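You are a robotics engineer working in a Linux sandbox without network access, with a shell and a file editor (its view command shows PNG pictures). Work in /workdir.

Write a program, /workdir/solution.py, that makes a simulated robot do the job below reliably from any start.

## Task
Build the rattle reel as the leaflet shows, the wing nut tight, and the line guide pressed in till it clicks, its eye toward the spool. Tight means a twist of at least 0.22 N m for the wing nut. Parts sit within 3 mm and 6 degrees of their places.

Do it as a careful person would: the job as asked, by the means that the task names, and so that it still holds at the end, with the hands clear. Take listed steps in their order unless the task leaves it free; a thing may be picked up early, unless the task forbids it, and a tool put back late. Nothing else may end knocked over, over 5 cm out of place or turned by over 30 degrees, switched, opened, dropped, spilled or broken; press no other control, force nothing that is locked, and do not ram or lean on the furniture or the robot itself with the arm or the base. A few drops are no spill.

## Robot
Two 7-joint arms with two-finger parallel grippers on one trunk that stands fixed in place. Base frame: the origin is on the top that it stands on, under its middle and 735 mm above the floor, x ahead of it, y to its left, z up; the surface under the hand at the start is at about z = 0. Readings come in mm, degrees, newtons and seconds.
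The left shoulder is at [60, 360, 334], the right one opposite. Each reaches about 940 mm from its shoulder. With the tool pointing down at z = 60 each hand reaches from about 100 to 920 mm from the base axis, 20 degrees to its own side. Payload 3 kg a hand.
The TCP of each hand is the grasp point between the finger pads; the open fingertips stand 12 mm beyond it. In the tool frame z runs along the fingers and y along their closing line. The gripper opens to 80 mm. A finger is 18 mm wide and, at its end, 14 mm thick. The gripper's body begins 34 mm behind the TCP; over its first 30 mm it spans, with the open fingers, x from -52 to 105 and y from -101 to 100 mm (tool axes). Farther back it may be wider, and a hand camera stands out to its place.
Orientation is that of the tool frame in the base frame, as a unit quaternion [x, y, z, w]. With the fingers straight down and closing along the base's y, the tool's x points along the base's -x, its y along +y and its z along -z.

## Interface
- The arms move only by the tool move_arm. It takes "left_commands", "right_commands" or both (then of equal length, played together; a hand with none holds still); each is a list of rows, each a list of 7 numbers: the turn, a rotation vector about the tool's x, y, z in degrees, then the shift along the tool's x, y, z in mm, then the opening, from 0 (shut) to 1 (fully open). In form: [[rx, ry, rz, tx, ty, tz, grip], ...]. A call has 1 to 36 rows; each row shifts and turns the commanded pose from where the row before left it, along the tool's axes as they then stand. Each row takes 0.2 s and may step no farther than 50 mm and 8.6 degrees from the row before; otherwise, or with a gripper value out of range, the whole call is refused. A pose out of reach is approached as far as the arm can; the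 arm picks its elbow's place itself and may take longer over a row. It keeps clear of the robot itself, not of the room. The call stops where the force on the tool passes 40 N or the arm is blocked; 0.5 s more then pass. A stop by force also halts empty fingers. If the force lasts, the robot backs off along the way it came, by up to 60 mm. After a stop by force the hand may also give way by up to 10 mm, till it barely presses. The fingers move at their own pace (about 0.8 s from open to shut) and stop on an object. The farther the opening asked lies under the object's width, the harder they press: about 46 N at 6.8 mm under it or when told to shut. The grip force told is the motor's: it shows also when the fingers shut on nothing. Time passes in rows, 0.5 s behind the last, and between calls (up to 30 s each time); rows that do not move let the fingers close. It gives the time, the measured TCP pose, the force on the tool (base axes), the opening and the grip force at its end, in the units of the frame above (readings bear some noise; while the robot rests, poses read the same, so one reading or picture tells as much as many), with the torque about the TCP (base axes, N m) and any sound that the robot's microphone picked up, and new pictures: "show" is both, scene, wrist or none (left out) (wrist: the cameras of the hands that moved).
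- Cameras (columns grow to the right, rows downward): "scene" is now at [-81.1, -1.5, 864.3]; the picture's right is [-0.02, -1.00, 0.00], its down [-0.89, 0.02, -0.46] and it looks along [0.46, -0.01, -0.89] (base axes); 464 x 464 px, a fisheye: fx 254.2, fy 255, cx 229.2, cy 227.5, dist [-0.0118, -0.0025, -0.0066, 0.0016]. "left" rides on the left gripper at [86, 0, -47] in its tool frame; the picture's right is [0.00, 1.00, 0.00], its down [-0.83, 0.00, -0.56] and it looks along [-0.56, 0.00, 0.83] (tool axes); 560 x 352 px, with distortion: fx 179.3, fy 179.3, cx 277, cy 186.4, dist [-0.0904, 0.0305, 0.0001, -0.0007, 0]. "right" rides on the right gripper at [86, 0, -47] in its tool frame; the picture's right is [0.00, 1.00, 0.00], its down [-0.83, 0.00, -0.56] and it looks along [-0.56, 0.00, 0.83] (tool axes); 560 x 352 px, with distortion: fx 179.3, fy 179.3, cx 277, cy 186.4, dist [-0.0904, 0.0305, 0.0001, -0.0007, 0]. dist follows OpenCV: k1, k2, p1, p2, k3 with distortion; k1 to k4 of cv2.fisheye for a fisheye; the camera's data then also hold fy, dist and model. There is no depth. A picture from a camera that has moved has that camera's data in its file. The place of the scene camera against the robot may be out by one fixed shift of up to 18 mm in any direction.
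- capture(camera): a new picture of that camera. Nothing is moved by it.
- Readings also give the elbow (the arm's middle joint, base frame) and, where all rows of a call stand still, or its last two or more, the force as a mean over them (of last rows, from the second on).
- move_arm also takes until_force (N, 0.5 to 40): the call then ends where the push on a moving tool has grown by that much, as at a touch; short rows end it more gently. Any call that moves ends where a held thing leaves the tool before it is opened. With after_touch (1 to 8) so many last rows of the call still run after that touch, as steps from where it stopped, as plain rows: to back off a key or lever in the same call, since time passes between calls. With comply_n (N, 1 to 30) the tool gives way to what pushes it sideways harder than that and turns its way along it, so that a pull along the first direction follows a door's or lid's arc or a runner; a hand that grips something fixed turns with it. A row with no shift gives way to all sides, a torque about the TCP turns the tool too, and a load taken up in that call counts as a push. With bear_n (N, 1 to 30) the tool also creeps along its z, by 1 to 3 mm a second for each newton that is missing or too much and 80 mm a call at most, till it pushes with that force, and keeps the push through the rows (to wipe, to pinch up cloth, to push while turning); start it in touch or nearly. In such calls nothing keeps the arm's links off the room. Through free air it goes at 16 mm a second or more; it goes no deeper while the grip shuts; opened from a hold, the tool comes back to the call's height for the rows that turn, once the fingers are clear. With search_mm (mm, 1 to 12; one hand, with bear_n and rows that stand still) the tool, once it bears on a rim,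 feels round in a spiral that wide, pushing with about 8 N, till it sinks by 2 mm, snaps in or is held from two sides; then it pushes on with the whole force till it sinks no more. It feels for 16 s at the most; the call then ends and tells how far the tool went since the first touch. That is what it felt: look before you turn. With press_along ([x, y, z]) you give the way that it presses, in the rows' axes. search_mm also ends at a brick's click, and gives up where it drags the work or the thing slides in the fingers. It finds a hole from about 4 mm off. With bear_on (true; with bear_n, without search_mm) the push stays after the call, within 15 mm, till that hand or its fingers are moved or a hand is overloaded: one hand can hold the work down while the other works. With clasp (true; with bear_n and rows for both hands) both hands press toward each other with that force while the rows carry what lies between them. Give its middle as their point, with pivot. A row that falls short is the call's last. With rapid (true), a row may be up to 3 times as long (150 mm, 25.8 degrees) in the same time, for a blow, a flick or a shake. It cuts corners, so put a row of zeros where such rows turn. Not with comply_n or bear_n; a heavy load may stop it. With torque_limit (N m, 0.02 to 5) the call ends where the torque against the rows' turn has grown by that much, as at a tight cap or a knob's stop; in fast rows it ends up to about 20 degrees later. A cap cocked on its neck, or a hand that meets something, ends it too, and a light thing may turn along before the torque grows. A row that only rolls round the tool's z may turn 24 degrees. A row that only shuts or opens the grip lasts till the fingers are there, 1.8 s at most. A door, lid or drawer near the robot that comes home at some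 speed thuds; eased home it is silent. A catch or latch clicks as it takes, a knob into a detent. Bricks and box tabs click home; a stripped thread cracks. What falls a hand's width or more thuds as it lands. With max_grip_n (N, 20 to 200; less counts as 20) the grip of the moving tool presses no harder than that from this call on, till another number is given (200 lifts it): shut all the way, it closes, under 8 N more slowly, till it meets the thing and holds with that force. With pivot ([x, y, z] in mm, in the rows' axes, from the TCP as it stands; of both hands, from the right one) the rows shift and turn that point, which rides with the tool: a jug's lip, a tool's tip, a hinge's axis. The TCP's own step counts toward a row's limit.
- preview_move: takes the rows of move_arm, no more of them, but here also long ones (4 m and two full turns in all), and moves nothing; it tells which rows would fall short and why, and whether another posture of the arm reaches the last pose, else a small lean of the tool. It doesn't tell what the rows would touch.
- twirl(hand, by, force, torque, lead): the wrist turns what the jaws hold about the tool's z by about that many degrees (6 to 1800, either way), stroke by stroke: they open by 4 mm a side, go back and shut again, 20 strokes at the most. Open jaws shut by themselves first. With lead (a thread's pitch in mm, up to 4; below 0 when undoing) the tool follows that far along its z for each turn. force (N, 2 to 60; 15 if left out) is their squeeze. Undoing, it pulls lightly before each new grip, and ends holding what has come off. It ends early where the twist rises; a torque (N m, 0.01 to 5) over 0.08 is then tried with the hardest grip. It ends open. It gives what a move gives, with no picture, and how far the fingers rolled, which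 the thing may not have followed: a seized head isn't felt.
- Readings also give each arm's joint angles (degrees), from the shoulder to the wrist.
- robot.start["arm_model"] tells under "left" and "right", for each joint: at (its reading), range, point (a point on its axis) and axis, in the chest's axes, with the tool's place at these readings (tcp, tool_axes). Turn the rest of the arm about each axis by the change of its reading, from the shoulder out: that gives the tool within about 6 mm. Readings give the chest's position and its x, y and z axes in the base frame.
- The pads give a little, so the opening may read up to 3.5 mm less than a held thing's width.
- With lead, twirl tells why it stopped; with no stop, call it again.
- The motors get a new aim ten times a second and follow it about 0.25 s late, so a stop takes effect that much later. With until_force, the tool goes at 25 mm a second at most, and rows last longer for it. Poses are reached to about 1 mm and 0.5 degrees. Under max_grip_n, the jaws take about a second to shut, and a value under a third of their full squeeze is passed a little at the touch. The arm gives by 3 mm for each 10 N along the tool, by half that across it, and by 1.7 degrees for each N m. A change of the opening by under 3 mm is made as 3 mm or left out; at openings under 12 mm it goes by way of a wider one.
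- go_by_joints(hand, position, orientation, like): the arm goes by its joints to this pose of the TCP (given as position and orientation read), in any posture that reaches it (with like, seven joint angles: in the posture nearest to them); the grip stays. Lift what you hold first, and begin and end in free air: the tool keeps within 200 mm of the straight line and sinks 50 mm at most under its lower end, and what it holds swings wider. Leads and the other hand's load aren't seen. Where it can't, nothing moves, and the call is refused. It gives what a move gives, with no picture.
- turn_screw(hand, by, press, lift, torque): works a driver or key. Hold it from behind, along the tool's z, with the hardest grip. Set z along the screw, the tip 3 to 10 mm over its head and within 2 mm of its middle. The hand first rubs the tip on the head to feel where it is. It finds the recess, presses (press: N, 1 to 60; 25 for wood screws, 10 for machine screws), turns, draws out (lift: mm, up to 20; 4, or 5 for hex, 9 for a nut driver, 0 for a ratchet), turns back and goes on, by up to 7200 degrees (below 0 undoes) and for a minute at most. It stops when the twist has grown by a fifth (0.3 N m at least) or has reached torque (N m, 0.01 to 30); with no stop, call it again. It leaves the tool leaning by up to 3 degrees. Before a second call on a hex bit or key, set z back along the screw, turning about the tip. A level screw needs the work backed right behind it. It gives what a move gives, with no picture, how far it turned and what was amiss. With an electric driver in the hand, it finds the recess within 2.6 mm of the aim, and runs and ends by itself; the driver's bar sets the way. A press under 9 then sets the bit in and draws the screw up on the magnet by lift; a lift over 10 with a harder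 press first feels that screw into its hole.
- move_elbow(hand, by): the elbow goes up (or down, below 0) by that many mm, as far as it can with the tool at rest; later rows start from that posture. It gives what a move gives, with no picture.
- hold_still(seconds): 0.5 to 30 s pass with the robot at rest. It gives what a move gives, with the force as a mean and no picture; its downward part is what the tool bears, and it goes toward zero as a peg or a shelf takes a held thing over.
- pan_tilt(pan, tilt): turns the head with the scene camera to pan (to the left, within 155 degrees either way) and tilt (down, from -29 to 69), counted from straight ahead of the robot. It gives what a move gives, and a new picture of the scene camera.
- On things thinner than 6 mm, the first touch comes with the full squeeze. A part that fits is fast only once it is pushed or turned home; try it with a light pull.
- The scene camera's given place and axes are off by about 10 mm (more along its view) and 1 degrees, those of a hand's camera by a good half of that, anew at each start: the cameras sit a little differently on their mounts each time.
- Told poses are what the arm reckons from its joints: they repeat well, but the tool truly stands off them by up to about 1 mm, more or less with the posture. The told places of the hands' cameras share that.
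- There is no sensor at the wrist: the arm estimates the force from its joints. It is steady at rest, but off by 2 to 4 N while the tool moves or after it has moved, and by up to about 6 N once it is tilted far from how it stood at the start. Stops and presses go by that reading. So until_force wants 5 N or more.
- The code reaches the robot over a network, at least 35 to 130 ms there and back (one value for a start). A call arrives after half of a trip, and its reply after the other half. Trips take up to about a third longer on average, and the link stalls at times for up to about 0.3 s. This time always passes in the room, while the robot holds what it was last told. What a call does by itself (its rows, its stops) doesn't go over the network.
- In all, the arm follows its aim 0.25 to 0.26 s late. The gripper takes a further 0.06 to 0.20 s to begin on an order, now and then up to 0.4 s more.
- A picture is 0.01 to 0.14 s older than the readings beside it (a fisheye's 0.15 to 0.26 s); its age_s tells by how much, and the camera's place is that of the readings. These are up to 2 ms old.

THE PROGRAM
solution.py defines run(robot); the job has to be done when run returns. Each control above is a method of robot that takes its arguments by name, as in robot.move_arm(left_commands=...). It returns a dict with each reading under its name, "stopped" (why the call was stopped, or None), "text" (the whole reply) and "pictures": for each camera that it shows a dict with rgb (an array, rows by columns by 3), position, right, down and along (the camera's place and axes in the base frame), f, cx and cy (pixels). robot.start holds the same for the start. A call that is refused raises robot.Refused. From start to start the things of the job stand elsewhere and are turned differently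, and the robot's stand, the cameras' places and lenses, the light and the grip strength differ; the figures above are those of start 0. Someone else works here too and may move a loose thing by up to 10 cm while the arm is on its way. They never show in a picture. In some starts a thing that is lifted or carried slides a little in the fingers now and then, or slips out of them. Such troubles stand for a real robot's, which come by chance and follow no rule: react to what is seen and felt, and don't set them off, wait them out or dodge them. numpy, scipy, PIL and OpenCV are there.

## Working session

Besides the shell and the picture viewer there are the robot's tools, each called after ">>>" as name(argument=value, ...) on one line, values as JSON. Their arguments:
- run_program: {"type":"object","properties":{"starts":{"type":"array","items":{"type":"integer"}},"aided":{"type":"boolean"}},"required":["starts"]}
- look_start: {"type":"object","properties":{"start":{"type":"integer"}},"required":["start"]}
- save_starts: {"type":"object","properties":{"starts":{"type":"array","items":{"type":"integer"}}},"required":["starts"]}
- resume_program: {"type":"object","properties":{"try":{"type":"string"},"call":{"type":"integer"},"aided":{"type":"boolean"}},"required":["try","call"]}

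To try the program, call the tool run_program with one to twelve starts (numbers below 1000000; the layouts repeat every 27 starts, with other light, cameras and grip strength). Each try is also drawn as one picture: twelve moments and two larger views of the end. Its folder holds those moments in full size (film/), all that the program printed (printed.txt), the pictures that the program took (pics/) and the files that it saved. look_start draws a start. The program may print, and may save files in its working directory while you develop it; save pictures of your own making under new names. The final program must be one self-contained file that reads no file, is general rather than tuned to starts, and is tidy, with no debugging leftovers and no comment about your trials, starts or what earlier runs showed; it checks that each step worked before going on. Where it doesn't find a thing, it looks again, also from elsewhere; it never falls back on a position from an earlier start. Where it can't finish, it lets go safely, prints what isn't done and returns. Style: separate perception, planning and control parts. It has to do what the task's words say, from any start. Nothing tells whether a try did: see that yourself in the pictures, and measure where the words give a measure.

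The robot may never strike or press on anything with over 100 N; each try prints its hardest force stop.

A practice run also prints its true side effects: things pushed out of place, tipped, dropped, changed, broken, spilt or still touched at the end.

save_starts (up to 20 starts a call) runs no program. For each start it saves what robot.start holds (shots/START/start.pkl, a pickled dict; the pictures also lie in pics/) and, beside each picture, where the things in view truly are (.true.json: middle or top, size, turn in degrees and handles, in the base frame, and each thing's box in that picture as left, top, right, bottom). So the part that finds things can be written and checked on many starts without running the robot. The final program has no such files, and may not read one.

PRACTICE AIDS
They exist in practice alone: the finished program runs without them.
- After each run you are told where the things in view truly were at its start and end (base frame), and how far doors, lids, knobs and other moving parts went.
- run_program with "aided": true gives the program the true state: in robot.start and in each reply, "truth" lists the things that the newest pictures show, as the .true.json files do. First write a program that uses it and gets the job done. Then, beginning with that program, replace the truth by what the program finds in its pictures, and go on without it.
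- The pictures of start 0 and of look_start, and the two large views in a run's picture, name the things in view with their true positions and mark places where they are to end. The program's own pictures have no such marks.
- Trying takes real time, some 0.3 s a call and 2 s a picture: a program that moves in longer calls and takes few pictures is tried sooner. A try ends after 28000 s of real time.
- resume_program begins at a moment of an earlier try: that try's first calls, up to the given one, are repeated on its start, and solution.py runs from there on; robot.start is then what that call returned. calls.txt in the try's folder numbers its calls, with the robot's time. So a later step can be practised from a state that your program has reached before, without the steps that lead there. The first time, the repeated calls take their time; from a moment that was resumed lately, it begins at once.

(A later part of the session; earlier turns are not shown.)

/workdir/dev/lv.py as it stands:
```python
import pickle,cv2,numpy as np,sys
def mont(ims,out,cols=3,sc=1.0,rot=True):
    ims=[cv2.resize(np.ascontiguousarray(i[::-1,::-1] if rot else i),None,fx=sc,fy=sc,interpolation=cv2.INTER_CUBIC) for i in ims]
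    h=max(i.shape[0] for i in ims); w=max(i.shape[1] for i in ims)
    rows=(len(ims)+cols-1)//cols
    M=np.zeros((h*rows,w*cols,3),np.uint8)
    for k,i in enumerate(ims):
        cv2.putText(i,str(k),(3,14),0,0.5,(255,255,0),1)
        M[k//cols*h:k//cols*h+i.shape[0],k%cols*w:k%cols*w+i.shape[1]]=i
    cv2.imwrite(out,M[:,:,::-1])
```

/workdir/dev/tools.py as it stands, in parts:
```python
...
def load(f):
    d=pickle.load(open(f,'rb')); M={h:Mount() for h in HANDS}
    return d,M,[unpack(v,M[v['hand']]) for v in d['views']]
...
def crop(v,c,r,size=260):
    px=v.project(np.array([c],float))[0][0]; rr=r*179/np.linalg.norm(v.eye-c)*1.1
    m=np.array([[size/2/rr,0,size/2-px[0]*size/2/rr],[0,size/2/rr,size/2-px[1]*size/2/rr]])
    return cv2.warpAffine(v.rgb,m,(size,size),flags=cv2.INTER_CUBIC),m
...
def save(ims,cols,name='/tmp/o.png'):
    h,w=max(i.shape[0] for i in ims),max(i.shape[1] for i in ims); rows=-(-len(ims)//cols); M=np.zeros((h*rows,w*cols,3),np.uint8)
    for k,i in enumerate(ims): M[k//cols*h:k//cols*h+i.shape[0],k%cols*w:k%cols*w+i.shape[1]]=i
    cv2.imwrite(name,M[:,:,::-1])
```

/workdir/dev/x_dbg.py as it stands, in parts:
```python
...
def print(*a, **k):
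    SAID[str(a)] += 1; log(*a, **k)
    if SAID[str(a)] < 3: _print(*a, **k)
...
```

```bash
cd /workdir; sed -n '/^class Transfer/,$p' src/e_plan.py; sed -n '/^class Relief/,/^class Chain/p' src/e_plan.py
```

```text
class Transfer(NamedTuple):
    """One way to take a part to its goal."""

    hand: str
    grip: Grip
    seat: Pose
    fall: float
    cost: float


def way_off(part):
    """The direction in which a part is lifted from where it rests."""
    return part.pose.axis if part.pose.tilt < 25 else EZ


@functools.lru_cache(maxsize=None)
def fitting_grips(name):
    """All grips by the part's hold in which only the pads touch it."""
    hold, grips = HOLDS[name], []
    hand = np.vstack([finger_points(hold.width + ROOM_TO_TAKE, hold.width + 3.6), palm_points()])
    for lean, side, shallow in itertools.product(LEANS, (0, 2.5, -2.5, 4.5, -4.5, 6, -6), (0, hold.shallow)):
        clear = {}
        for heading in np.arange(hold.first, 360, hold.period):
            R = tool_down(heading, lean)
            pose = Pose(hold.height * EZ - R @ [side, 0, hold.depth + shallow], R)
            alike = heading % PERIODS.get(name, hold.period)
            if alike not in clear:
                clear[alike] = SHAPES[name].distance(pose(hand)).min() > 1.45
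            if clear[alike]:
                cost = abs(lean - hold.lean) / 25 + (side / 4) ** 2 + 0.3 * shallow
                grips.append(Grip(pose, hold.height * EZ, hold.width, cost))
    return grips


def pinches_of(part, scene):
    """Pinches of a part as it lies, each with its cost, the ground under the fingers and a skew.

    A thin wing holds poorly. A short part may be pinched askew, where the hand has no room to stand square to it.
    """
    ground, ledge = (scene.ground(part.middle + reach * ROUND_ABOUT).max() for reach in (0, 30))
    pinches = [(*pinch, 0.7 * rank + 4 * (pinch[1] < 8), ground) for rank, pinch in enumerate(PINCHES.get(part.name, ()))]
    if part.name == "spacer" and part.pose.tilt > 45 and ledge > ground:
        tops = [part.middle + turn(part.pose.axis, a) @ (r * EZ) for r, a in ((6.5, 0), (8, 45), (8, -45))]
        pinches += [(part.pose.local(top), 12, 2, 0.7, ledge) for top in tops]
    skews = SKEWS.get(part.name, ()) if part.pose.tilt > 45 or part.name in PERIODS else ()
    return [(*pinch, skew) for pinch in pinches for skew in (0, *skews) if not skew or pinch[1] > 8]


def rough_grips(part, scene):
    """Grips of a part as it lies, as deep as the ground lets the fingers go: enough to shift it or stand it up."""
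    grips = []
    for spot, width, closing, dearness, ground, skew in pinches_of(part, scene):
        across, pinch, slant = part.pose.R[:, closing], part.pose(spot), 0.1 * abs(skew)
        shut = np.ptp(part.pose(part.shape.corners) @ turn(EZ, skew) @ across) if skew else width
        hand = np.vstack([finger_points(width + slant + ROOM_TO_TAKE, round(min(shut, width + 12)) + 5), palm_points()])
        # A lying shaft touches the pads along a line, so that their corners are enough to hold it.
        firm, deepest = (9.5, 10.3) if part.shape.middle[2] > 20 and closing < 2 else (6.5, 9.7)
        sides = (0,) if skew and width > 30 else (0, 3, -3, 4.5, -4.5, 6, -6)
        for way, lean, side in itertools.product((90, -90), ROUGH_LEANS, sides):
            R = tool_down(heading_of(across) + way + skew, lean)
            below = pinch[2] - ground - 1.0 - (9 * abs(R[2, 0]) + side * R[2, 0])
            depth = max(FINGERTIP + below / R[2, 2], 4.0)
            tool = Pose(pinch - R @ [side, 0, depth], R)
            far_end = part.name in RODS and part.pose.tilt > 45 and R[:, 2] @ (pinch - part.middle) > 1
            if abs(across[2]) < 0.4 and depth < deepest and not far_end and part.distance(tool(hand)).min() > 1.0:
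                cost = 2 + dearness + abs(lean) / 40 + 2 * slant + (side / 5) ** 2 + max(depth - firm, 0) ** 2 / 1.5
                grips.append(Grip(part.pose.inverse() @ tool, np.array(spot, float), width + slant, cost))
    return grips


def room_cost(relief, tool, fingers, fall, fall_cost):
    """What it costs to have the hand so near to things, and how far it is best raised for that."""
    if tool.axis[2] > -0.38 or abs(tool.R[2, 1]) > 0.45:
        return np.inf, 0.0
    rise = np.maximum(relief.rise(tool(fingers))[:3, None] + 0.9, relief.rise(tool(palm_points()))[1:] + 0.5).clip(0)
    cost = np.where(rise <= fall, np.add.outer([2.5, 0.3, 0.0], [1.0, 0.25, 0.0]) + fall_cost * rise, np.inf)
    return cost.min() + 4 * abs(tool.R[2, 1]), rise.ravel()[cost.argmin()]


def efforts(grips, frames, arms, relief, room, fall=0.0, fall_cost=0.0):
    """For each grip on a part in each frame: the tool's axes, each arm's cost, and the fall."""
    tools = [frame @ grip.pose for grip in grips for frame in frames]
    axes = np.array([tool.R.ravel() for tool in tools])
    widths = np.repeat([grip.width for grip in grips], len(frames))

    def groups(*columns):
        return np.unique(np.rint(np.c_[columns] + 0.123), axis=0, return_index=True, return_inverse=True)[1:]

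    firsts, group = groups(20 * axes, [3 * tool.p for tool in tools], widths)
    near, falls = np.array([room_cost(relief, tools[k], finger_points(widths[k] + room, widths[k]), fall, fall_cost)
                            for k in firsts])[group.ravel()].T
    costs, usable = np.tile(near, (len(arms), 1)), np.flatnonzero(np.isfinite(near))
    if len(usable):
        leeways = arms[0].chain.leeways([tools[k] for k in usable]).min(1).clip(-6, 14)
        firsts, group = groups(20 * axes[usable], [frames[k % len(frames)].p for k in usable], leeways / 1.5)
        poses = [tools[k].shifted(height * EZ) for height in (0, 90) for k in usable[firsts]]
        for cost, arm in zip(costs, arms):
            joints, strain = arm.chain.postures(poses)
            ease = (2 * strain + np.abs(joints[:, 6] - arm.joints[6]) / 500).reshape(2, -1).max(0)
            cost[usable] += (ease + arm.chain.link_cost(joints[:len(firsts)], relief))[group.ravel()]
    shape = (len(grips), len(frames))
    return axes.reshape(*shape, 9), costs.reshape(-1, *shape), falls.reshape(shape)


class Choices:
    """The ways to take a part to a goal, ranked by the room for the hand and the ease of the arm."""

    def __init__(self, part, goal, scene, arms, grips, most=None, held=False):
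        """most limits the grips that are tried at the goal; held says that the part is in the hand already."""
        self.part, self.goal, self.arms = part, goal, arms
        relief = Relief(scene.solids(without=part))
        self.pick_axes, picks, _ = efforts(grips, [part.pose], arms, relief, ROOM_TO_TAKE)
        picks = picks[:, :, 0] + np.add.outer([0.6 * arm.parked for arm in arms], [grip.cost for grip in grips])
        picks = np.zeros_like(picks) if held else picks
        kept = np.argsort(picks.min(0))[:max((picks.min(0) < TOO_HARD).sum(), 1)]
        if most:
            kinds = np.c_[8 * self.pick_axes[kept, 0], [grips[k].width / 10 for k in kept]]
            firsts = np.unique(np.rint(kinds), axis=0, return_index=True)[1]
            kept = kept[np.sort(firsts)][:most]
        self.grips, self.picks, self.pick_axes = [grips[k] for k in kept], picks[:, kept], self.pick_axes[kept, 0]
        self.place_axes, self.places, self.falls = efforts(self.grips, goal.seats, arms, relief, ROOM_TO_LEAVE,
                                                           goal.fall, goal.fall_cost)
        self.places += goal.costs

    def best(self):
        total = self.picks[:, :, None] + self.places
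        a, g, s = np.unravel_index(total.argmin(), total.shape)
        if total[a, g, s] < TOO_HARD:
            return Transfer(self.arms[a].hand, self.grips[g], self.goal.seats[s], self.falls[g, s], total[a, g, s])
        return None

    def reject(self, transfer, placing):
        """Rules out the pick or the placing of this transfer, and makes those like it dearer."""
        frame, axes, costs = ((transfer.seat, self.place_axes, self.places) if placing else
                              (self.part.pose, self.pick_axes, self.picks))
        gaps = np.degrees(np.linalg.norm(axes - (frame.R @ transfer.grip.pose.R).ravel(), axis=-1)) / np.sqrt(2)
        row = [arm.hand for arm in self.arms].index(transfer.hand)
        costs[row] += np.where(gaps < 3, np.inf, 3 * np.exp(-(gaps / 40) ** 2))

    def avoid(self, seat):
        """Makes this seat, and those like it, dearer."""
        for k, other in enumerate(self.goal.seats):
            gap = np.linalg.norm(other.p - seat.p) / 40 + np.linalg.norm(other.R - seat.R)
            self.places[:, :, k] += np.inf if other is seat else 2 * np.exp(-gap ** 2)


def crowding(spot, relief):
    """What it costs that things stand round the spot."""
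    return max(relief.rise(spot + 110 * ROUND_ABOUT)[0] - 35, 0) / 60


def free_spots(part, scene, arms, count):
    """Level places on the board with room round them, within easy reach of both arms."""
    relief = Relief(scene.solids(without=part))
    spots = scene.board.pose(grid(120, 10, (2 * EX, EY)))
    spots[:, 2] = scene.ground(spots)
    foot = np.hypot(*part.shape.corners[:, :2].T).max()
    base, room = (0.5 * foot, foot + 2) if foot > 30 else (foot + 5, part.shape.radius + 12)
    spots = np.array([spot for spot in spots
                      if np.linalg.norm(spot - part.middle) > 40 and spot[2] < BOARD_TOP + 3
                      and np.linalg.norm((spot - scene.axle)[:2]) > SPOOL_ROOM
                      and np.ptp(scene.ground(spot + base * ROUND_ABOUT)) < 1
                      and relief.rise(spot + room * ROUND_ABOUT)[2] < 1]).reshape(-1, 3)
    if not len(spots):
        return []
    costs = np.array([crowding(spot, relief) for spot in spots])
    for other in scene.loose:
        costs += 0.5 * (other is not part) * (np.linalg.norm(spots - other.middle, axis=1) < 55 + other.shape.radius)
    for arm in arms:
        poses = [Pose(spot + 70 * EZ, tool_down(heading_of(spot - arm.chain.shoulder))) for spot in spots]
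        costs += np.minimum(arm.chain.postures(poses)[1], 3)
    chosen = []
    for spot in spots[np.argsort(costs)]:
        if len(chosen) < count and all(np.linalg.norm(spot - other) > 55 for other in chosen):
            chosen.append(spot)
    return chosen


def goal_aside(part, scene, arms, may_lie=True, held=False):
    """Places to put a part down for a new grip: on its foot, or tipped so little that it drops onto it."""
    stances, fall = [(np.eye(3), 0.0)], 3.0
    if part.pose.tilt > 45 and part.name in LYING:
        stances += [(LYING[part.name], 11.0)] * may_lie + [(turn(EX, 180), 0.0)] * (part.name in RODS)
        if part.shape.middle[2] < 12:
            stances, fall = stances + [(turn(EX, tilt), (tilt / 26) ** 3) for tilt in (12, 26, 36)], 36.0
    if held:
        stances, fall = stances + [(part.pose.R, 12.0)], 36.0
    spots = free_spots(part, scene, arms, 8)
    stances = [(turn(EZ, yaw) @ R, cost) for R, cost in stances for yaw in range(0, 360, 30)]
    return Goal([resting(part.shape, spot, R) for spot in spots for R, _ in stances],
                [0.15 * k + cost for k in range(len(spots)) for _, cost in stances], fall, fall_cost=0.1)


def landed(part, seat):
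    """The pose in which a part comes to rest that is let go in this seat."""
    return seat if 45 < seat.tilt < 135 else upright([*seat.p[:2], part.at(seat).lowest], seat.yaw)


def relief_with_spool(part, scene):
    """What stands round the part once the spool is on the axle."""
    spool = Body(Shape().solid_cylinder(DISC_RADIUS, 0, AXLE_TOP), Pose(scene.axle))
    return Relief([spool, *(body for body in scene.solids(without=part) if body.name != "red half")])


def trouble_to_take(part, scene, arms, anyhow=False):
    """What it will cost to take the part from where it lies once the spool stands on the axle: for fitting, or anyhow."""
    grips = fitting_grips(part.name) + (rough_grips(part, scene) if anyhow else [])
    costs = efforts(grips, [part.pose], arms, relief_with_spool(part, scene), ROOM_TO_TAKE)[1][:, :, 0]
    return np.inf if part.pose.tilt > 45 and not anyhow else (costs + [grip.cost for grip in grips]).min()


def detour(part, scene, arms, will_do, moves=2, limit=TOO_HARD):
    """Choices that put the part aside, by any grip, to where it will do after so many moves at most; or None."""
    goal, start = goal_aside(part, scene, arms, may_lie=moves > 1), part.pose
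    grips = fitting_grips(part.name) + rough_grips(part, scene)
    choices = Choices(part, goal, scene, arms, grips, most=40) if goal.seats else None
    for _ in range(12):
        transfer = choices and choices.best()
        if not transfer or transfer.cost > limit:
            break
        part.pose = landed(part, transfer.seat)
        onward = will_do() or part.pose.tilt > 45 and detour(part, scene, arms, will_do, moves - 1)
        part.pose = start
        if onward:
            return choices
        choices.avoid(transfer.seat)
    return None


def plan(part, goal, scene, arms, roundabout, balked):
    """Choices that take the part to the goal, or else aside to where it can be taken from; or None.

    balked says that the arms couldn't follow the direct way, which then comes last.
    """
    def direct():
        return Choices(part, goal, scene, arms, fitting_grips(part.name))

    choices, aside = direct(), None
    best = choices.best()
    cost = best.cost if best and not balked else np.inf
    if roundabout and cost >= EASY_ENOUGH:
        aside = detour(part, scene, arms, lambda: direct().best(), limit=min(cost - 2, TOO_HARD))
    return aside or (choices if best and (roundabout or not balked) else None)


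def openness(spot, relief, chain):
    """The share of headings in which an upright hand has room at this spot; near a pillar they count for less."""
    tools = [Pose(spot + 15 * EZ, tool_down(heading)) for heading in range(0, 360, 20)]
    hand = np.vstack([palm_points(), finger_points(34, 0)])[::5]
    clear = relief.rise(np.array([tool(hand) for tool in tools]), 1) < 0
    return np.mean(clear * np.clip(chain.leeways(tools).min(1) / 60 + 0.7, 0, 1))


def shove_ends(part, scene, chain):
    """Steps over the ground that would take the part into the open without setting it rolling, each with a cost.

    A short step is enough to topple a spacer that stands on its rim.
    """
    around, later = Relief(scene.solids(without=part)), relief_with_spool(part, scene)
    floor, ends = np.array([*part.middle[:2], part.lowest]), []
    rolling = np.cross(part.pose.axis, EZ) * (part.name in ("spacer", *RODS))
    lengths = (50, 90, 140) + (24,) * (part.name == "spacer" and part.pose.tilt > 45)
    for heading, length in itertools.product(range(0, 360, 15), lengths):
        step = length * toward(heading)
        if around.rise(floor + 2 * EZ + np.linspace(8, length + 10, 30)[:, None] * toward(heading), 1) < 0:
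            falls = scene.ground(floor + step + 25 * ROUND_ABOUT).min() < floor[2] - 5
            cost = 12 * (1 - openness(floor + step, later, chain)) + 30 * abs(rolling @ toward(heading))
            ends.append((cost + length / 60 + 3 * falls, step))
    return sorted(ends, key=lambda item: item[0])


def shoves(part, scene, arms):
    """Arms, openings, and poses from and to which a finger pushes the part into the open; the best first.

    A leaning finger meets a low part with its lower corner.
    """
    around, alone = Relief(scene.solids(without=part)), Relief([part])
    floor, reach = np.array([*part.middle[:2], part.lowest]), 0.55 * (part.highest - part.lowest)
    backs, found = np.arange(12, 45, 3), []
    pushers = [(0.0, 0.0), *((FULL_OPENING, side * (FULL_OPENING / 2 + 7)) for side in (1, -1))]
    for gain, step in shove_ends(part, scene, arms[0].chain):
        way = unit(step)
        for (opening, aside), twist, lean in itertools.product(pushers, range(0, 360, 30), LEANS[:11]):
            R, fingers = tool_down(heading_of(way) + twist, lean), finger_points(opening, opening)
            corner = -np.sign(R[2, 0]) * max(9 - reach / (abs(R[2, 0]) + 1e-6), 0) * R[:, 0] * [1, 1, 0]
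            tool = Pose(floor + EZ - R @ [0, aside, FINGERTIP] + 9 * abs(R[2, 0]) * EZ - corner, R)
            if around.rise(tool(palm_points()), 1) > reach or arms[0].chain.leeways([tool]).min() < -3:
                continue
            back = backs[np.argmax(alone.rise(tool(fingers) - backs[:, None, None] * way, 1) < 0)] * way
            path = np.linspace(0, step, 14)[:, None] - back
            lift = max(around.rise(tool(fingers) + path, 0).max() + 0.9,
                       around.rise(tool(palm_points()) + path, 1).max() + 0.5, 0)
            start = tool.shifted(lift * EZ - back)
            if lift < reach and alone.rise(start(fingers), 1) < 0:
                cost = gain + abs(lean) / 30 + 1.5 * (twist % 90 > 0) + 0.5 * (opening > 0) + 3 * lift / reach
                found.append((cost, opening, start, start.shifted(step)))
        if len(found) > 400:
            break
    ranked = []
    for arm in arms if found else ():
        ways = [Pose(p, start.R) for *_, start, end in found for p in np.linspace(start.p, end.p, 4)]
        joints, strain = arm.chain.postures(ways)
        ease = (2 * strain + arm.chain.link_cost(joints, around)).reshape(-1, 4).max(1)
        ranked += [(cost + extra, arm, *push) for (cost, *push), extra in zip(found, ease) if extra < TOO_HARD]
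    return [item[1:] for item in sorted(ranked, key=lambda item: item[0])]


def screwing_poses(nut, arms):
    """Arms and poses of their tools square on the nut, the easiest first."""
    hold = HOLDS["wing nut"]
    poses = [Pose(nut.pose.p + (hold.height + hold.depth) * EZ, tool_down(nut.pose.yaw + side)) for side in (0, 180)]
    ranked = [(strain + abs(joints[6] - arm.chain.limits[:, 6].mean() - 40 * arm.chain.roll_sense) / 50, arm, pose)
              for arm in arms for pose, joints, strain in zip(poses, *arm.chain.postures(poses))]
    return [(arm, pose) for cost, arm, pose in sorted(ranked, key=lambda item: item[0]) if cost < TOO_HARD]


def viewpoints(place, arms, relief, heights=(70, 130), leans=(-35, -15, 10), ahead=0):
    """Arms and poses of their tools for a look at the place, the easiest first."""
    poses = [Pose(place + height * EZ + ahead * toward(heading), tool_down(heading, lean))
             for height in heights for heading in range(0, 360, 30) for lean in leans]
    poses = [pose for pose in poses
             if max(relief.rise(pose(points), -1) for points in (palm_points(), finger_points(40, 40))) < -8]
    ranked = [(2 * strain + 0.5 * arm.parked + pose.p[2] / 200 + abs(joints[6] - arm.joints[6]) / 400, arm, pose)
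              for arm in arms if poses for pose, joints, strain in zip(poses, *arm.chain.postures(poses))]
    return [(arm, pose) for cost, arm, pose in sorted(ranked, key=lambda item: item[0]) if cost < 5]
class Relief:
    """The height of all that stands on the table, on a 1 mm grid, grown sideways by some margins."""

    MARGINS = (1, 3, 6, 12)
    CORNER, CELLS = np.array([-250.0, -950.0]), np.array([1350, 1600])

    def __init__(self, bodies):
        hulls = [body.pose(hull) for body in bodies for hull in body.shape.hulls]
        hulls.sort(key=lambda hull: hull[:, 2].max())
        levels = [np.zeros(self.CELLS[::-1], np.float32) for _ in self.MARGINS]
        for hull in hulls:
            outline = cv2.convexHull(np.rint((hull[:, :2] - self.CORNER) * 8).astype(np.int32))
            top = max(float(hull[:, 2].max()), 0.0)
            for margin, level in zip(self.MARGINS, levels):
                cv2.fillConvexPoly(level, outline, top, cv2.LINE_8, 3)
                if margin > 1:
                    cv2.polylines(level, [outline], True, top, 2 * margin - 1, cv2.LINE_8, 3)
        self.levels = np.array(levels).reshape(len(levels), -1)

    def rise(self, points, margins=slice(None)):
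        """How far a cloud of points (or each of many) must rise to be clear, for each margin; below 0: room to spare."""
        col, row = (np.clip(points[..., k] - self.CORNER[k] + 0.5, 0, self.CELLS[k] - 1).astype(int) for k in (0, 1))
        return (self.levels[margins].take(row * self.CELLS[0] + col, -1) - points[..., 2]).max(-1)


@functools.lru_cache(maxsize=None)
def palm_points():
    """Points on the hand behind the fingers, with some room to spare."""
    shape = Shape().solid_box((-22, -103, -62), (22, 103, -32)).solid_box((-32, -103, -104), (32, 103, -62))
    shape.solid_box((-56, -19, -90), (-22, 19, -43.5))
    shape.solid_box((-35, -12, -8), (35, 12, 8), Pose([55, 0, -80.5], turn(EY, -21)))
    shape.solid_box((-16, -17, -16), (16, 17, 17), Pose([92.4, 0, -67], turn(EY, -34)))
    wrist = Shape().solid_cylinder(52, -180, -104).solid_box((-34, -94, -160), (34, 94, -104))
    points = np.vstack([shape.skin(6.0), wrist.skin(10.0)])
    return points[np.minimum(shape.distance(points + 2 * EZ), wrist.distance(points + 2 * EZ)) > -1.5]


@functools.lru_cache(maxsize=64)
def finger_points(opening, shut):
    """Points on all that the fingers sweep from the opening to where they shut."""
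    shape = Shape()
    for side in (-1, 1):
        inner, outer = side * shut / 2, side * opening / 2
        shape.solid_box((-9, inner, -6.5), (9, outer + side * 14.5, FINGERTIP))
        shape.solid_box((-10.5, inner + side * 8, -14), (10.5, outer + side * 21, -6.5))
        shape.solid_box((-10.5, inner + side * 12, -34), (10.5, outer + side * 26.5, -14))
    return shape.skin(3.0)


class Chain:
```

```bash
cd /workdir; cat dev/off.py; cat dev/t.py | head -40; grep -n -i "leaflet" src/*.py
```

```text
import sys,time; sys.path.insert(0,'dev')
from tools import *
from tools import _A
def builder(run,k):
    d=pickle.load(open(glob.glob('runs/'+run)[0]+'/data.pkl','rb')); sc,arms=loadstate(d,k)
    for h in arms: arms[h].hand=h
    B=Builder.__new__(Builder); B.scene=sc; B.arms=list(arms.values()); B.rig=_A(); B.rig.arms=arms; B.scout=_A(); B.scout.last_seen={}; B.balks=Counter(); B.shove=lambda part: setattr(B,"shoved",shoves(part,sc,B.arms)); return B
def show(C,goal,n=4):
    for i in range(n):
        T=C.best()
        if T is None: print('  none'); break
        a,b=C.part.pose@T.grip.pose,T.seat@T.grip.pose
        print('  ','direct' if C.goal is goal else 'aside',T.hand,'c%.1f'%T.cost,'pick hd %.0f'%twist_of(a.R),a.axis,'place',b.p.round(),'hd %.0f'%twist_of(b.R),b.axis,'tilt %.0f'%T.seat.tilt); C.reject(T,False)
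from off import *
d,V=loadrun('078_start382'); B=builder('078_start382','c84'); sc=B.scene; c=np.array((390,-177,19.))
for ks in ([100,104,108],sorted(k for k in V if k>84)[:3]):
  vs=[apart_from(V[k],sc.solids()) for k in ks]; others=sc.solids(); shifts=grid(9,1.5)
  for place in (c,np.array([394.,-173,18])):
    poses,sigmas=list(stances('bushing',place,sc))[1]
    bodies=[Body(SHAPES['bushing'],p,'bushing') for p in poses]
    scores=np.array([sum(scan([v],b,shifts,others,most=150) for v in vs) for b in bodies])
    for k in np.argsort(-scores.max(1))[:3]:
        p0=bodies[k].pose.shifted(shifts[scores[k].argmax()]); out=[]
        for sg in (sigmas,(3,3,.4,2,2,10)):
            b=bodies[k].at(p0); a=settle(vs,b,others,sg); out.append((round(a,2),b.middle.round(1).tolist(),round(b.pose.tilt),round(heading_of(b.pose.axis)),can_rest(b,sc)))
        print(ks[0],round(scores[k].max(),2),bodies[k].at(p0).middle,round(heading_of(p0.axis)),out)
src/b_kit.py:10:LEAFLET_BEHIND_BOARD = Pose([10, 168, 0])
src/b_kit.py:89:def leaflet_shape():
src/b_kit.py:110:LEAFLET = leaflet_shape()
src/d_detect.py:73:def locate_leaflet(views, scene):
src/d_detect.py:75:    tries = [scene.leaflet.at(scene.leaflet.pose.turned(turn(EZ, yaw))) for yaw in range(-6, 7)]
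src/d_detect.py:79:        scene.leaflet.pose = tries[best].pose.shifted(shifts[shift])
src/d_detect.py:80:        fit(views, [(scene.leaflet, (5, 5, 0, 1, 0, 2), scene.leaflet.pose)], [scene.board])
src/d_detect.py:144:        seen[seen] = view.sees(points[seen], [scene.stand, scene.leaflet, Body(MASTS, Pose())], 6.0)
src/d_detect.py:269:        self.leaflet = Body(LEAFLET, board_pose @ LEAFLET_BEHIND_BOARD, "leaflet")
src/d_detect.py:278:        fixed = [self.board, self.bracket, self.leaflet, self.stand]
src/g_job.py:8:    """One step of the leaflet. Heights are those of the part over its seat."""
src/g_job.py:79:        scene.leaflet.pose = scene.board.pose @ LEAFLET_BEHIND_BOARD
src/g_job.py:80:        locate_leaflet(views, scene)
src/g_job.py:181:    """Takes the leaflet's steps one by one."""
```

```bash
cd /workdir; sed -n 86,100p src/b_kit.py; sed -n 70,84p src/d_detect.py; ls runs | grep -E "start(3|30|57|84|111|138|165|192|219|246|273|300|327|354|381)$"; cat dev/tools.py | head -70; grep -n "def shove" -A22 src/f_control.py; sed -n '/^class Scout/,/^class Builder/p' src/g_job.py
```

```text
    return shape.solid_cylinder(9, -3.15, 3.15, frame=eye)


def leaflet_shape():
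    """The sheet leans back from its foot, which is the origin."""
    sheet = Pose(R=turn(EX, 63))
    shape = Shape().line(*sheet([(-210, 0, 0), (-210, 297, 0), (210, 297, 0), (210, 0, 0), (-210, 0, 0)]))
    for y in range(0, 297, 27):
        shape.solid_box((-210, y, -6), (210, y + 27, 0), sheet)
    return shape


def stand_shape():
    """The feet of the head's mast and of the arms."""
    shape = Shape().solid_cylinder(46, 0, 115).solid_cylinder(30, 0, 140)
               mount=(3, 3, 3, 1, 1, 1), drift=0.2)


def locate_leaflet(views, scene):
    shifts = grid(48, 3.0, scene.board.pose.R.T[:2])
    tries = [scene.leaflet.at(scene.leaflet.pose.turned(turn(EZ, yaw))) for yaw in range(-6, 7)]
    scores = np.array([scan(views, body, shifts, [scene.board], blur=1.5) for body in tries])
    best, shift = np.unravel_index(scores.argmax(), scores.shape)
    if scores.max() > 0.4:
        scene.leaflet.pose = tries[best].pose.shifted(shifts[shift])
        fit(views, [(scene.leaflet, (5, 5, 0, 1, 0, 2), scene.leaflet.pose)], [scene.board])


def learn_board_colour(views, scene):
    points = scene.board.pose(grid(130, 13, (2 * EX, EY)) + (BOARD_TOP + 1) * EZ)
008_start3
010_start3
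052_start219
058_start246
063_start300
067_start327
078_start381
import pickle,sys,glob,os
from lv import mont
exec(''.join(open(f).read() for f in sorted(glob.glob('/workdir/src/*.py'))))
np.set_printoptions(precision=2,suppress=True,linewidth=160)
def overlay(view,bodies,others=(),sc=4,pad=12,box=None,grip=False,draw=True):
    E=[visible_edges(view,b,[*bodies,*others],grip)[1] for b in bodies]; A=np.vstack(E)
    if box is None:
        if not len(A): return np.zeros((20,20,3),np.uint8)
        lo=np.maximum(A.min(0)-pad,0).astype(int); hi=np.minimum(A.max(0)+pad,view.rgb.shape[1::-1]).astype(int)
    else: lo,hi=np.array(box[:2]),np.array(box[2:])
    if sc>20: sc=sc/max(hi-lo)
    im=cv2.resize(view.rgb[lo[1]:hi[1],lo[0]:hi[0]],None,fx=sc,fy=sc,interpolation=cv2.INTER_CUBIC)
    if draw:
      for e,col in zip(E,itertools.cycle([(0,255,0),(0,255,255),(255,0,255)])):
        for q in (e-lo+0.5)*sc-0.5: cv2.circle(im,(int(q[0]*16),int(q[1]*16)),10,col,-1,cv2.LINE_AA,4)
    return im
def old_views():
    M={h:Mount() for h in HANDS}
    for h,d in [('left',[2.69,-2.22,-3.37]),('right',[3.66,2.7,-1])]:
        M[h].error=Pose(np.array(d)@CAMERA_IN_TOOL.R,Rotation.from_rotvec([-.5,.28,-.28],degrees=True).as_matrix())
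    out=[]
    for f in ['005','006']:
        out.append([View(v['pic'],M[v['h']],Pose(*v['pose']),v['w']) for v in pickle.load(open(f'/workdir/runs/{f}_start0/views.pkl','rb'))])
    return M,out[0],out[1]
def measure(views,make,dims,pose,sig,reaches=(5,4,3,2,2,1.5,1.5),others=(),dsig=2.0,drift=0.3,fixed=()):
    """joint fit of dimensions and pose"""
    keys=[k for k in dims if k not in fixed]; dims=dict(dims); body=Body(make(**dims),pose); n=len(keys)
    S=np.r_[np.full(n,dsig),np.array(sig)*[1,1,1,.01745,.01745,.01745],np.full(3*len(views),drift)]; tot=np.zeros(len(S))
    for reach in reaches:
        JJ=[];MM=[];WW=[]
        for v,view in enumerate(views):
            eye=body.pose.local(view.eye); P0=body.pose(body.shape.edges(eye)[0])
            pts,px,nr,dk=visible_edges(view,body,others)
            if not len(pts): continue
            idx=np.array([np.abs(P0-p).sum(1).argmin() for p in pts])
            m,w=match_edges(view,px,nr,dk,reach)
            g=np.stack([((view.project(pts+0.05*e)[0]-px)*nr).sum(1)/0.05 for e in np.eye(3)],1)
            J=np.zeros((len(pts),len(S)))
            for i,k in enumerate(keys):
                for h in (1e-5,-1e-5):
                    P1=body.pose(make(**{**dims,k:dims[k]+h}).edges(eye)[0])
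                    if len(P1)==len(P0): J[:,i]=((P1-P0)[idx]*g).sum(1)/h; break
            J[:,n:n+6]=np.c_[g,np.cross(pts-body.pose.p,g)]; J[:,n+6+3*v:n+9+3*v]=-g
            JJ.append(J*S);MM.append(m);WW.append(w)
        J,m,w0=np.vstack(JJ),np.concatenate(MM),np.concatenate(WW); st=np.zeros(len(S))
        for sc in (.7*reach,.5*reach,.35*reach,.3*reach):
            w=w0/(1+((m-J@st)/sc)**2)**2/.49; H=J.T@(J*w[:,None])+np.eye(len(S)); st=np.linalg.solve(H,J.T@(w*m)-tot)
        tot+=st; d=st*S
        for i,k in enumerate(keys): dims[k]+=d[i]
        body=Body(make(**dims),body.pose.turned(Rotation.from_rotvec(d[n+3:n+6]).as_matrix()).shifted(d[n:n+3]))
        for v,view in enumerate(views): view.drift=view.drift+d[n+6+3*v:n+9+3*v]
    sd=np.sqrt(np.diag(np.linalg.inv(H)))*S
    print(' '.join('%s=%.2f(%.2f)'%(k,dims[k],sd[i]) for i,k in enumerate(keys)),'| p',body.pose.p,'yaw %.2f tilt %.2f'%(body.pose.yaw,body.pose.tilt),'share %.2f'%np.mean(w0*(np.abs(m-J@st)<.7)))
    return body
NAMES = {"spool spacer": "spacer", "spool bushing": "bushing", "red spool half": "red half", "cream spool half": "cream half", "reel bell": "bell", "spool rung": "rung", "drag washer": "washer", "wing nut": "wing nut", "line guide": "guide"}
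def unpack(v,mount):
    tool=Pose(*v['tool']); cam=tool@CAMERA_IN_TOOL
    pic=dict(rgb=cv2.imdecode(v['jpg'],1),f=v['focal'][0],fy=v['focal'][1],cx=v['centre'][0],cy=v['centre'][1],dist=v['dist'],position=cam.p,right=cam.R[:,0],down=cam.R[:,1],along=cam.R[:,2])
    w=View(pic,mount,tool,v['opening']); w.meta=v; return w
def load(f):
    d=pickle.load(open(f,'rb')); M={h:Mount() for h in HANDS}
    return d,M,[unpack(v,M[v['hand']]) for v in d['views']]
def show_mount(m): return 't',(CAMERA_IN_TOOL.R@m.error.p).round(2),'r',Rotation.from_matrix(m.error.R).as_rotvec(degrees=True).round(2)
def cal(s):
    d,M,V=load(f'/workdir/runs/010_start{s}/data.pkl'); c=pickle.load(open('/workdir/dev/cal.pkl','rb'))[s]
    for h in HANDS: M[h].error=Pose(*c[0][h])
    for v,dr in zip(V,c[1]): v.drift=dr
    sc=Scene(Pose(*c[2])); sc.bracket.pose=Pose(*c[3]); return d,sc,V
STARTS=[0,2,3,7,8,9,12,21,23,24]
def crop(v,c,r,size=260):
212:    def shove(self, start, end, thin):
213-        """Comes down, onto the ground for a thin part, and pushes what lies before the fingers as far as it goes easily."""
214-        self.lower(start, end=-3.5 * thin)
215-        if self.pose.p[2] < start.p[2] + 2.5:
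216-            self.move([self.aim.shifted(end.p - start.p)], step=5.0, until_force=8)
217-            self.move([self.aim.shifted(4 * unit(start.p - end.p))])
218-        self.rise(70, 20.0)
219-
220-    def roll(self, by, rest=0, **options):
221-        """Turns the tool clockwise about its own axis, and rests for some rows; gives how far it got."""
222-        before, count = twist_of(self.pose.R), int(np.ceil(by / 12))
223-        self.send([[0, 0, by / count, 0, 0, 0, self.opening / FULL_OPENING]] * count + [self.still_row()] * rest, **options)
224-        self.aim = self.pose
225-        return by / 2 + wrap(before - twist_of(self.pose.R) - by / 2)
226-
227-    def stroke(self, **options):
228-        """Turns the pinched nut as far as the wrist has room, in small steps once it resists; gives (tight, how far)."""
229-        room = max(self.chain.roll_sense * (self.joints[6] - self.chain.limits[:, 6].mean()) + 75, 5.0)
230-        turned = self.roll(room, torque_limit=0.25, **options)
231-        for _ in range(40):
232-            if (self.torque[2] > 0.2 or self.reply["stopped"]) and turned < room + 50:
233-                turned += self.roll(3, rest=3)
234-                if self.torque[2] > self.TIGHT:
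class Scout:
    """Moves the cameras about to find things."""

    def __init__(self, rig):
        self.rig, self.scene, self.arms = rig, rig.scene, rig.arms
        self.last_seen, self.failures = {}, Counter()

    def look_out(self, hand):
        arm, views = self.arms[hand], []
        for x, y, z, heading, lean in LOOKOUTS[hand]:
            if self.rig.travel(arm, self.scene.board.pose @ Pose([x, y, z], tool_down(heading, lean)), floor=150):
                views.append(arm.look())
        return views

    def survey(self):
        """Fixes the places of the board and of the cameras, and finds the parts."""
        scene = self.scene
        for arm in self.arms.values():
            arm.move([arm.aim.shifted(max(350 - arm.aim.p[2], 0) * EZ)])
        views = {hand: self.look_out(hand) or self.look_out(hand) for hand in LOOKOUTS}
        for hand in HANDS:
            board, bracket = scene.board.at(scene.board.pose), scene.bracket.at(scene.bracket.pose)
            if not views[hand] or calibrate(views[hand], board, bracket) < FOUND:
                raise Stuck(f"the {hand} hand's camera doesn't show the board")
            if hand == HANDS[0]:
                scene.board.pose, scene.bracket.pose = (b.pose.shifted(-board.pose.p[2] * EZ) for b in (board, bracket))
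            self.arms[hand].correct(scene.bracket.pose.p - bracket.pose.p)
            for view in views[hand]:
                view.drift = view.drift + self.arms[hand].offset
            learn_board_colour(views[hand], scene)
        views = views["left"] + views["right"]
        scene.leaflet.pose = scene.board.pose @ LEAFLET_BEHIND_BOARD
        locate_leaflet(views, scene)
        scene.loose = [Body(SHAPES[name], scene.board.pose @ Pose(at), name) for name in HOLDERS for at in HOLDERS[name]]
        for name, count in SCATTERED.items():
            self.turns_up(views, name, count)

    def looks_at(self, place, count, wanted=lambda pose: True, **kinds):
        """Views of the place from different sides, as they are taken."""
        headings = []
        for arm, pose in viewpoints(place, list(self.arms.values()), Relief(self.scene.solids()), **kinds):
            heading = twist_of(pose.R)
            if len(headings) < count and all(abs(wrap(heading - other)) > 70 for other in headings) and wanted(pose):
                if self.rig.travel(arm, pose):
                    headings.append(heading)
                    yield self.rig.look(arm, place)

    def looks_round(self, part):
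        """Views from up to three sides where nothing stands before the part."""
        def unhidden(pose):
            points = part.pose(part.shape.corners)
            hidden = sum(body.hides(pose(CAMERA_IN_TOOL.p), points) for body in self.scene.solids(part))
            return np.mean(hidden == 0) > 0.45

        return self.looks_at(part.middle, 3, unhidden)

    def look_closely(self, part):
        """Takes what a near look finds round this candidate into the scene.

        It must not look more like another part, and a faint rod has to show the same pose as before.
        """
        scene, views = self.scene, list(self.looks_round(part))
        for agreement, seen in scene.candidates(views, part.name, 1, near=part.middle, reach=32, least=0.35):
            same = np.linalg.norm(seen.middle - part.middle) < 2.5 and abs(seen.pose.axis @ part.pose.axis) > 0.995
            if (part.name not in RODS or agreement > SURE or same) and not scene.mistaken(views, seen, agreement):
                scene.loose.append(seen)
                return True
        scene.empty_spots.append((part.name, part.middle))
        return False

    def turns_up(self, views, name, count=1, **where):
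        """Searches the views for so many parts, and looks closely at what isn't plain; tells whether all are found."""
        for agreement, part in self.scene.candidates(views, name, count + 1, **where):
            if agreement > PLAIN and name not in RODS and not self.scene.mistaken(views, part, agreement):
                self.scene.loose.append(part)
            elif not self.look_closely(part):
                continue
            count -= 1
            if count == 0:
                return True
        return False

    def find_near(self, name, spot):
        views = list(self.looks_at(np.array([*spot[:2], 60.0]), 3))
        return self.turns_up(views, name, near=spot, reach=180, least=0.35)

    def find(self, name):
        """Looks for a part round where it was last seen, then from the lookouts, then spot by spot."""
        if self.failures[name] >= FRUITLESS_SEARCHES:
            raise Stuck(f"the {name} is nowhere to be seen")
        if not (name in self.last_seen and self.find_near(name, self.last_seen[name])
                or self.turns_up([view for hand in LOOKOUTS for view in self.look_out(hand)], name)
                or any(self.find_near(name, spot) for spot in self.scene.board.pose(SEARCH_SPOTS))):
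            self.failures[name] += 1
            self.scene.empty_spots.clear()

    def find_missing(self):
        """Looks for each part that is neither fitted nor known to lie somewhere."""
        for step in STEPS:
            for _ in range(len(step.seats) - sum(body.name == step.name for body in self.scene.loose + self.scene.built)):
                self.find(step.name)

    def verify(self, arm, part, felt):
        """Checks, from other sides if need be, that the part sits in its place; felt says that it was felt to."""
        scene, views = self.scene, []
        for view in itertools.chain([self.rig.look(arm, part.middle)], self.looks_round(part)):
            views.append(view)
            if scene.shows(view, part):
                return
        hanging = scene.hanging(views, part)
        if hanging:
            scene.loose.append(hanging)
        if hanging or scene.search(views, part.name, near=part.middle, reach=200, least=SURE) or not felt:
            scene.built.remove(part)
            self.last_seen[part.name] = part.middle
            raise Mishap(f"the {part.name} didn't stay in its place")
        print(f"The {part.name} was felt to go in, but can't be seen there.")

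    def inspect_rungs(self):
        """Looks down on the spool; a rung that doesn't stand upright in its hole counts as loose again."""
        scene = self.scene
        views = list(self.looks_at(scene.axle + 70 * EZ, 3, heights=(68,), leans=(-35,), ahead=38))
        scene.refit_spool(views)
        for rung in [body for body in scene.built if body.name == "rung"]:
            share, seen = scene.stance_of(views, rung)
            if views and (share < 0.5 or seen.pose.tilt > 4):
                scene.built.remove(rung)
                scene.loose += [seen] * (share >= 0.5)
                self.last_seen["rung"] = rung.middle
                raise Mishap("a rung doesn't stand upright")


class Builder:
```

```bash
cd /workdir; grep -n "def loadstate" -A22 dev/tools.py; grep -n "def loadrun" -A12 dev/tools.py; python3 - <<'EOF'
import pickle,glob
for r in ['078_start381','067_start327','063_start300']:
    try:
        d=pickle.load(open(f'runs/{r}/data.pkl','rb')); print(r,list(d['states'])[:40])
    except Exception as e: print(r,e)
EOF
python3 - <<'EOF'
from PIL import Image
import glob
f=sorted(glob.glob('/workdir/runs/082_start408/pics/*.png'))
a=Image.open(f[-2]).crop((220,100,340,190)).resize((720,540),Image.BICUBIC); b=Image.open(f[-1]).crop((215,180,335,270)).resize((720,540),Image.BICUBIC)
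W=Image.new('RGB',(1440,540)); W.paste(a,(0,0)); W.paste(b,(720,0)); W.save('/workdir/pics/m082b.png')
EOF
```

```text
93:def loadstate(d,k):
94-    S=d['states'][k][1]; sc=Scene(Pose(*S['fixed'][0])); sc.bracket.pose=Pose(*S['fixed'][1]); sc.leaflet.pose=Pose(*S['fixed'][2])
95-    sc.loose,sc.built=([Body(SHAPES[n],Pose(*p),n) for n,p in S[q]] for q in ('loose','built'))
96-    arms={}
97-    for h in HANDS:
98-        a=arms[h]=_A(); a.chain=Chain(S['model'],h); a.joints=a.chain.rest; a.parked=S['arms'][h][3]
99-    return sc,arms
100-def heldbody(v):
101-    n,p,R=v.meta['held']; return Body(SHAPES[n],v.tool.shifted(v.drift)@Pose(p,R),n)
102-def loadrun(r):
103-    d=pickle.load(open(glob.glob('/workdir/runs/'+r)[0]+'/data.pkl','rb')); V={}
104-    for v in d['views']:
105-        m=Mount(); m.error=Pose(*v['mount']); m.board_colour=v['board_colour']; w=unpack(v,m); w.drift=v['drift']; V[v['n']]=w
106-    return d,V
107-def save(ims,cols,name='/tmp/o.png'):
108-    h,w=max(i.shape[0] for i in ims),max(i.shape[1] for i in ims); rows=-(-len(ims)//cols); M=np.zeros((h*rows,w*cols,3),np.uint8)
109-    for k,i in enumerate(ims): M[k//cols*h:k//cols*h+i.shape[0],k%cols*w:k%cols*w+i.shape[1]]=i
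110-    cv2.imwrite(name,M[:,:,::-1])
87:def loadrun(r):
88-    d=pickle.load(open(rundir(r)+'/data.pkl','rb')); V=[]
89-    for v in d['views']:
90-        m=Mount(); m.error=Pose(*v['mount']); m.board_colour=v['board_colour']; w=unpack(v,m); w.drift=v['drift']; V.append(w)
91-    return d,V
92-class _A: pass
93-def loadstate(d,k):
94-    S=d['states'][k][1]; sc=Scene(Pose(*S['fixed'][0])); sc.bracket.pose=Pose(*S['fixed'][1]); sc.leaflet.pose=Pose(*S['fixed'][2])
95-    sc.loose,sc.built=([Body(SHAPES[n],Pose(*p),n) for n,p in S[q]] for q in ('loose','built'))
96-    arms={}
97-    for h in HANDS:
98-        a=arms[h]=_A(); a.chain=Chain(S['model'],h); a.joints=a.chain.rest; a.parked=S['arms'][h][3]
99-    return sc,arms
--
102:def loadrun(r):
103-    d=pickle.load(open(glob.glob('/workdir/runs/'+r)[0]+'/data.pkl','rb')); V={}
104-    for v in d['views']:
105-        m=Mount(); m.error=Pose(*v['mount']); m.board_colour=v['board_colour']; w=unpack(v,m); w.drift=v['drift']; V[v['n']]=w
106-    return d,V
107-def save(ims,cols,name='/tmp/o.png'):
108-    h,w=max(i.shape[0] for i in ims),max(i.shape[1] for i in ims); rows=-(-len(ims)//cols); M=np.zeros((h*rows,w*cols,3),np.uint8)
109-    for k,i in enumerate(ims): M[k//cols*h:k//cols*h+i.shape[0],k%cols*w:k%cols*w+i.shape[1]]=i
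110-    cv2.imwrite(name,M[:,:,::-1])
078_start381 [0, 'c49', 1, 'c69', 2, 'c89', 'c129', 'c150', 3, 'c170', 4, 'c197', 5, 'c217', 6, 'c244', 7, 'c264', 8, 'c284', 9, 'c304', 10, 'c327', 11, 'c347', 12, 'c367', 13, 'c399', 'c431', 14, 'c451', 15, 'c471', 'c564']
067_start327 [Errno 2] No such file or directory: 'runs/067_start327/data.pkl'
063_start300 [0, 'c61', 1, 'c81', 2, 'c101', 'c139', 'c157', 3, 'c181', 4, 'c208', 5, 'c228', 6, 'c255', 7, 'c275', 8, 'c295', 9, 'c315', 10, 'c342', 11, 'c362', 12, 'c382', 13, 'c410', 14, 'c430', 15, 'c450', 'c533']
```

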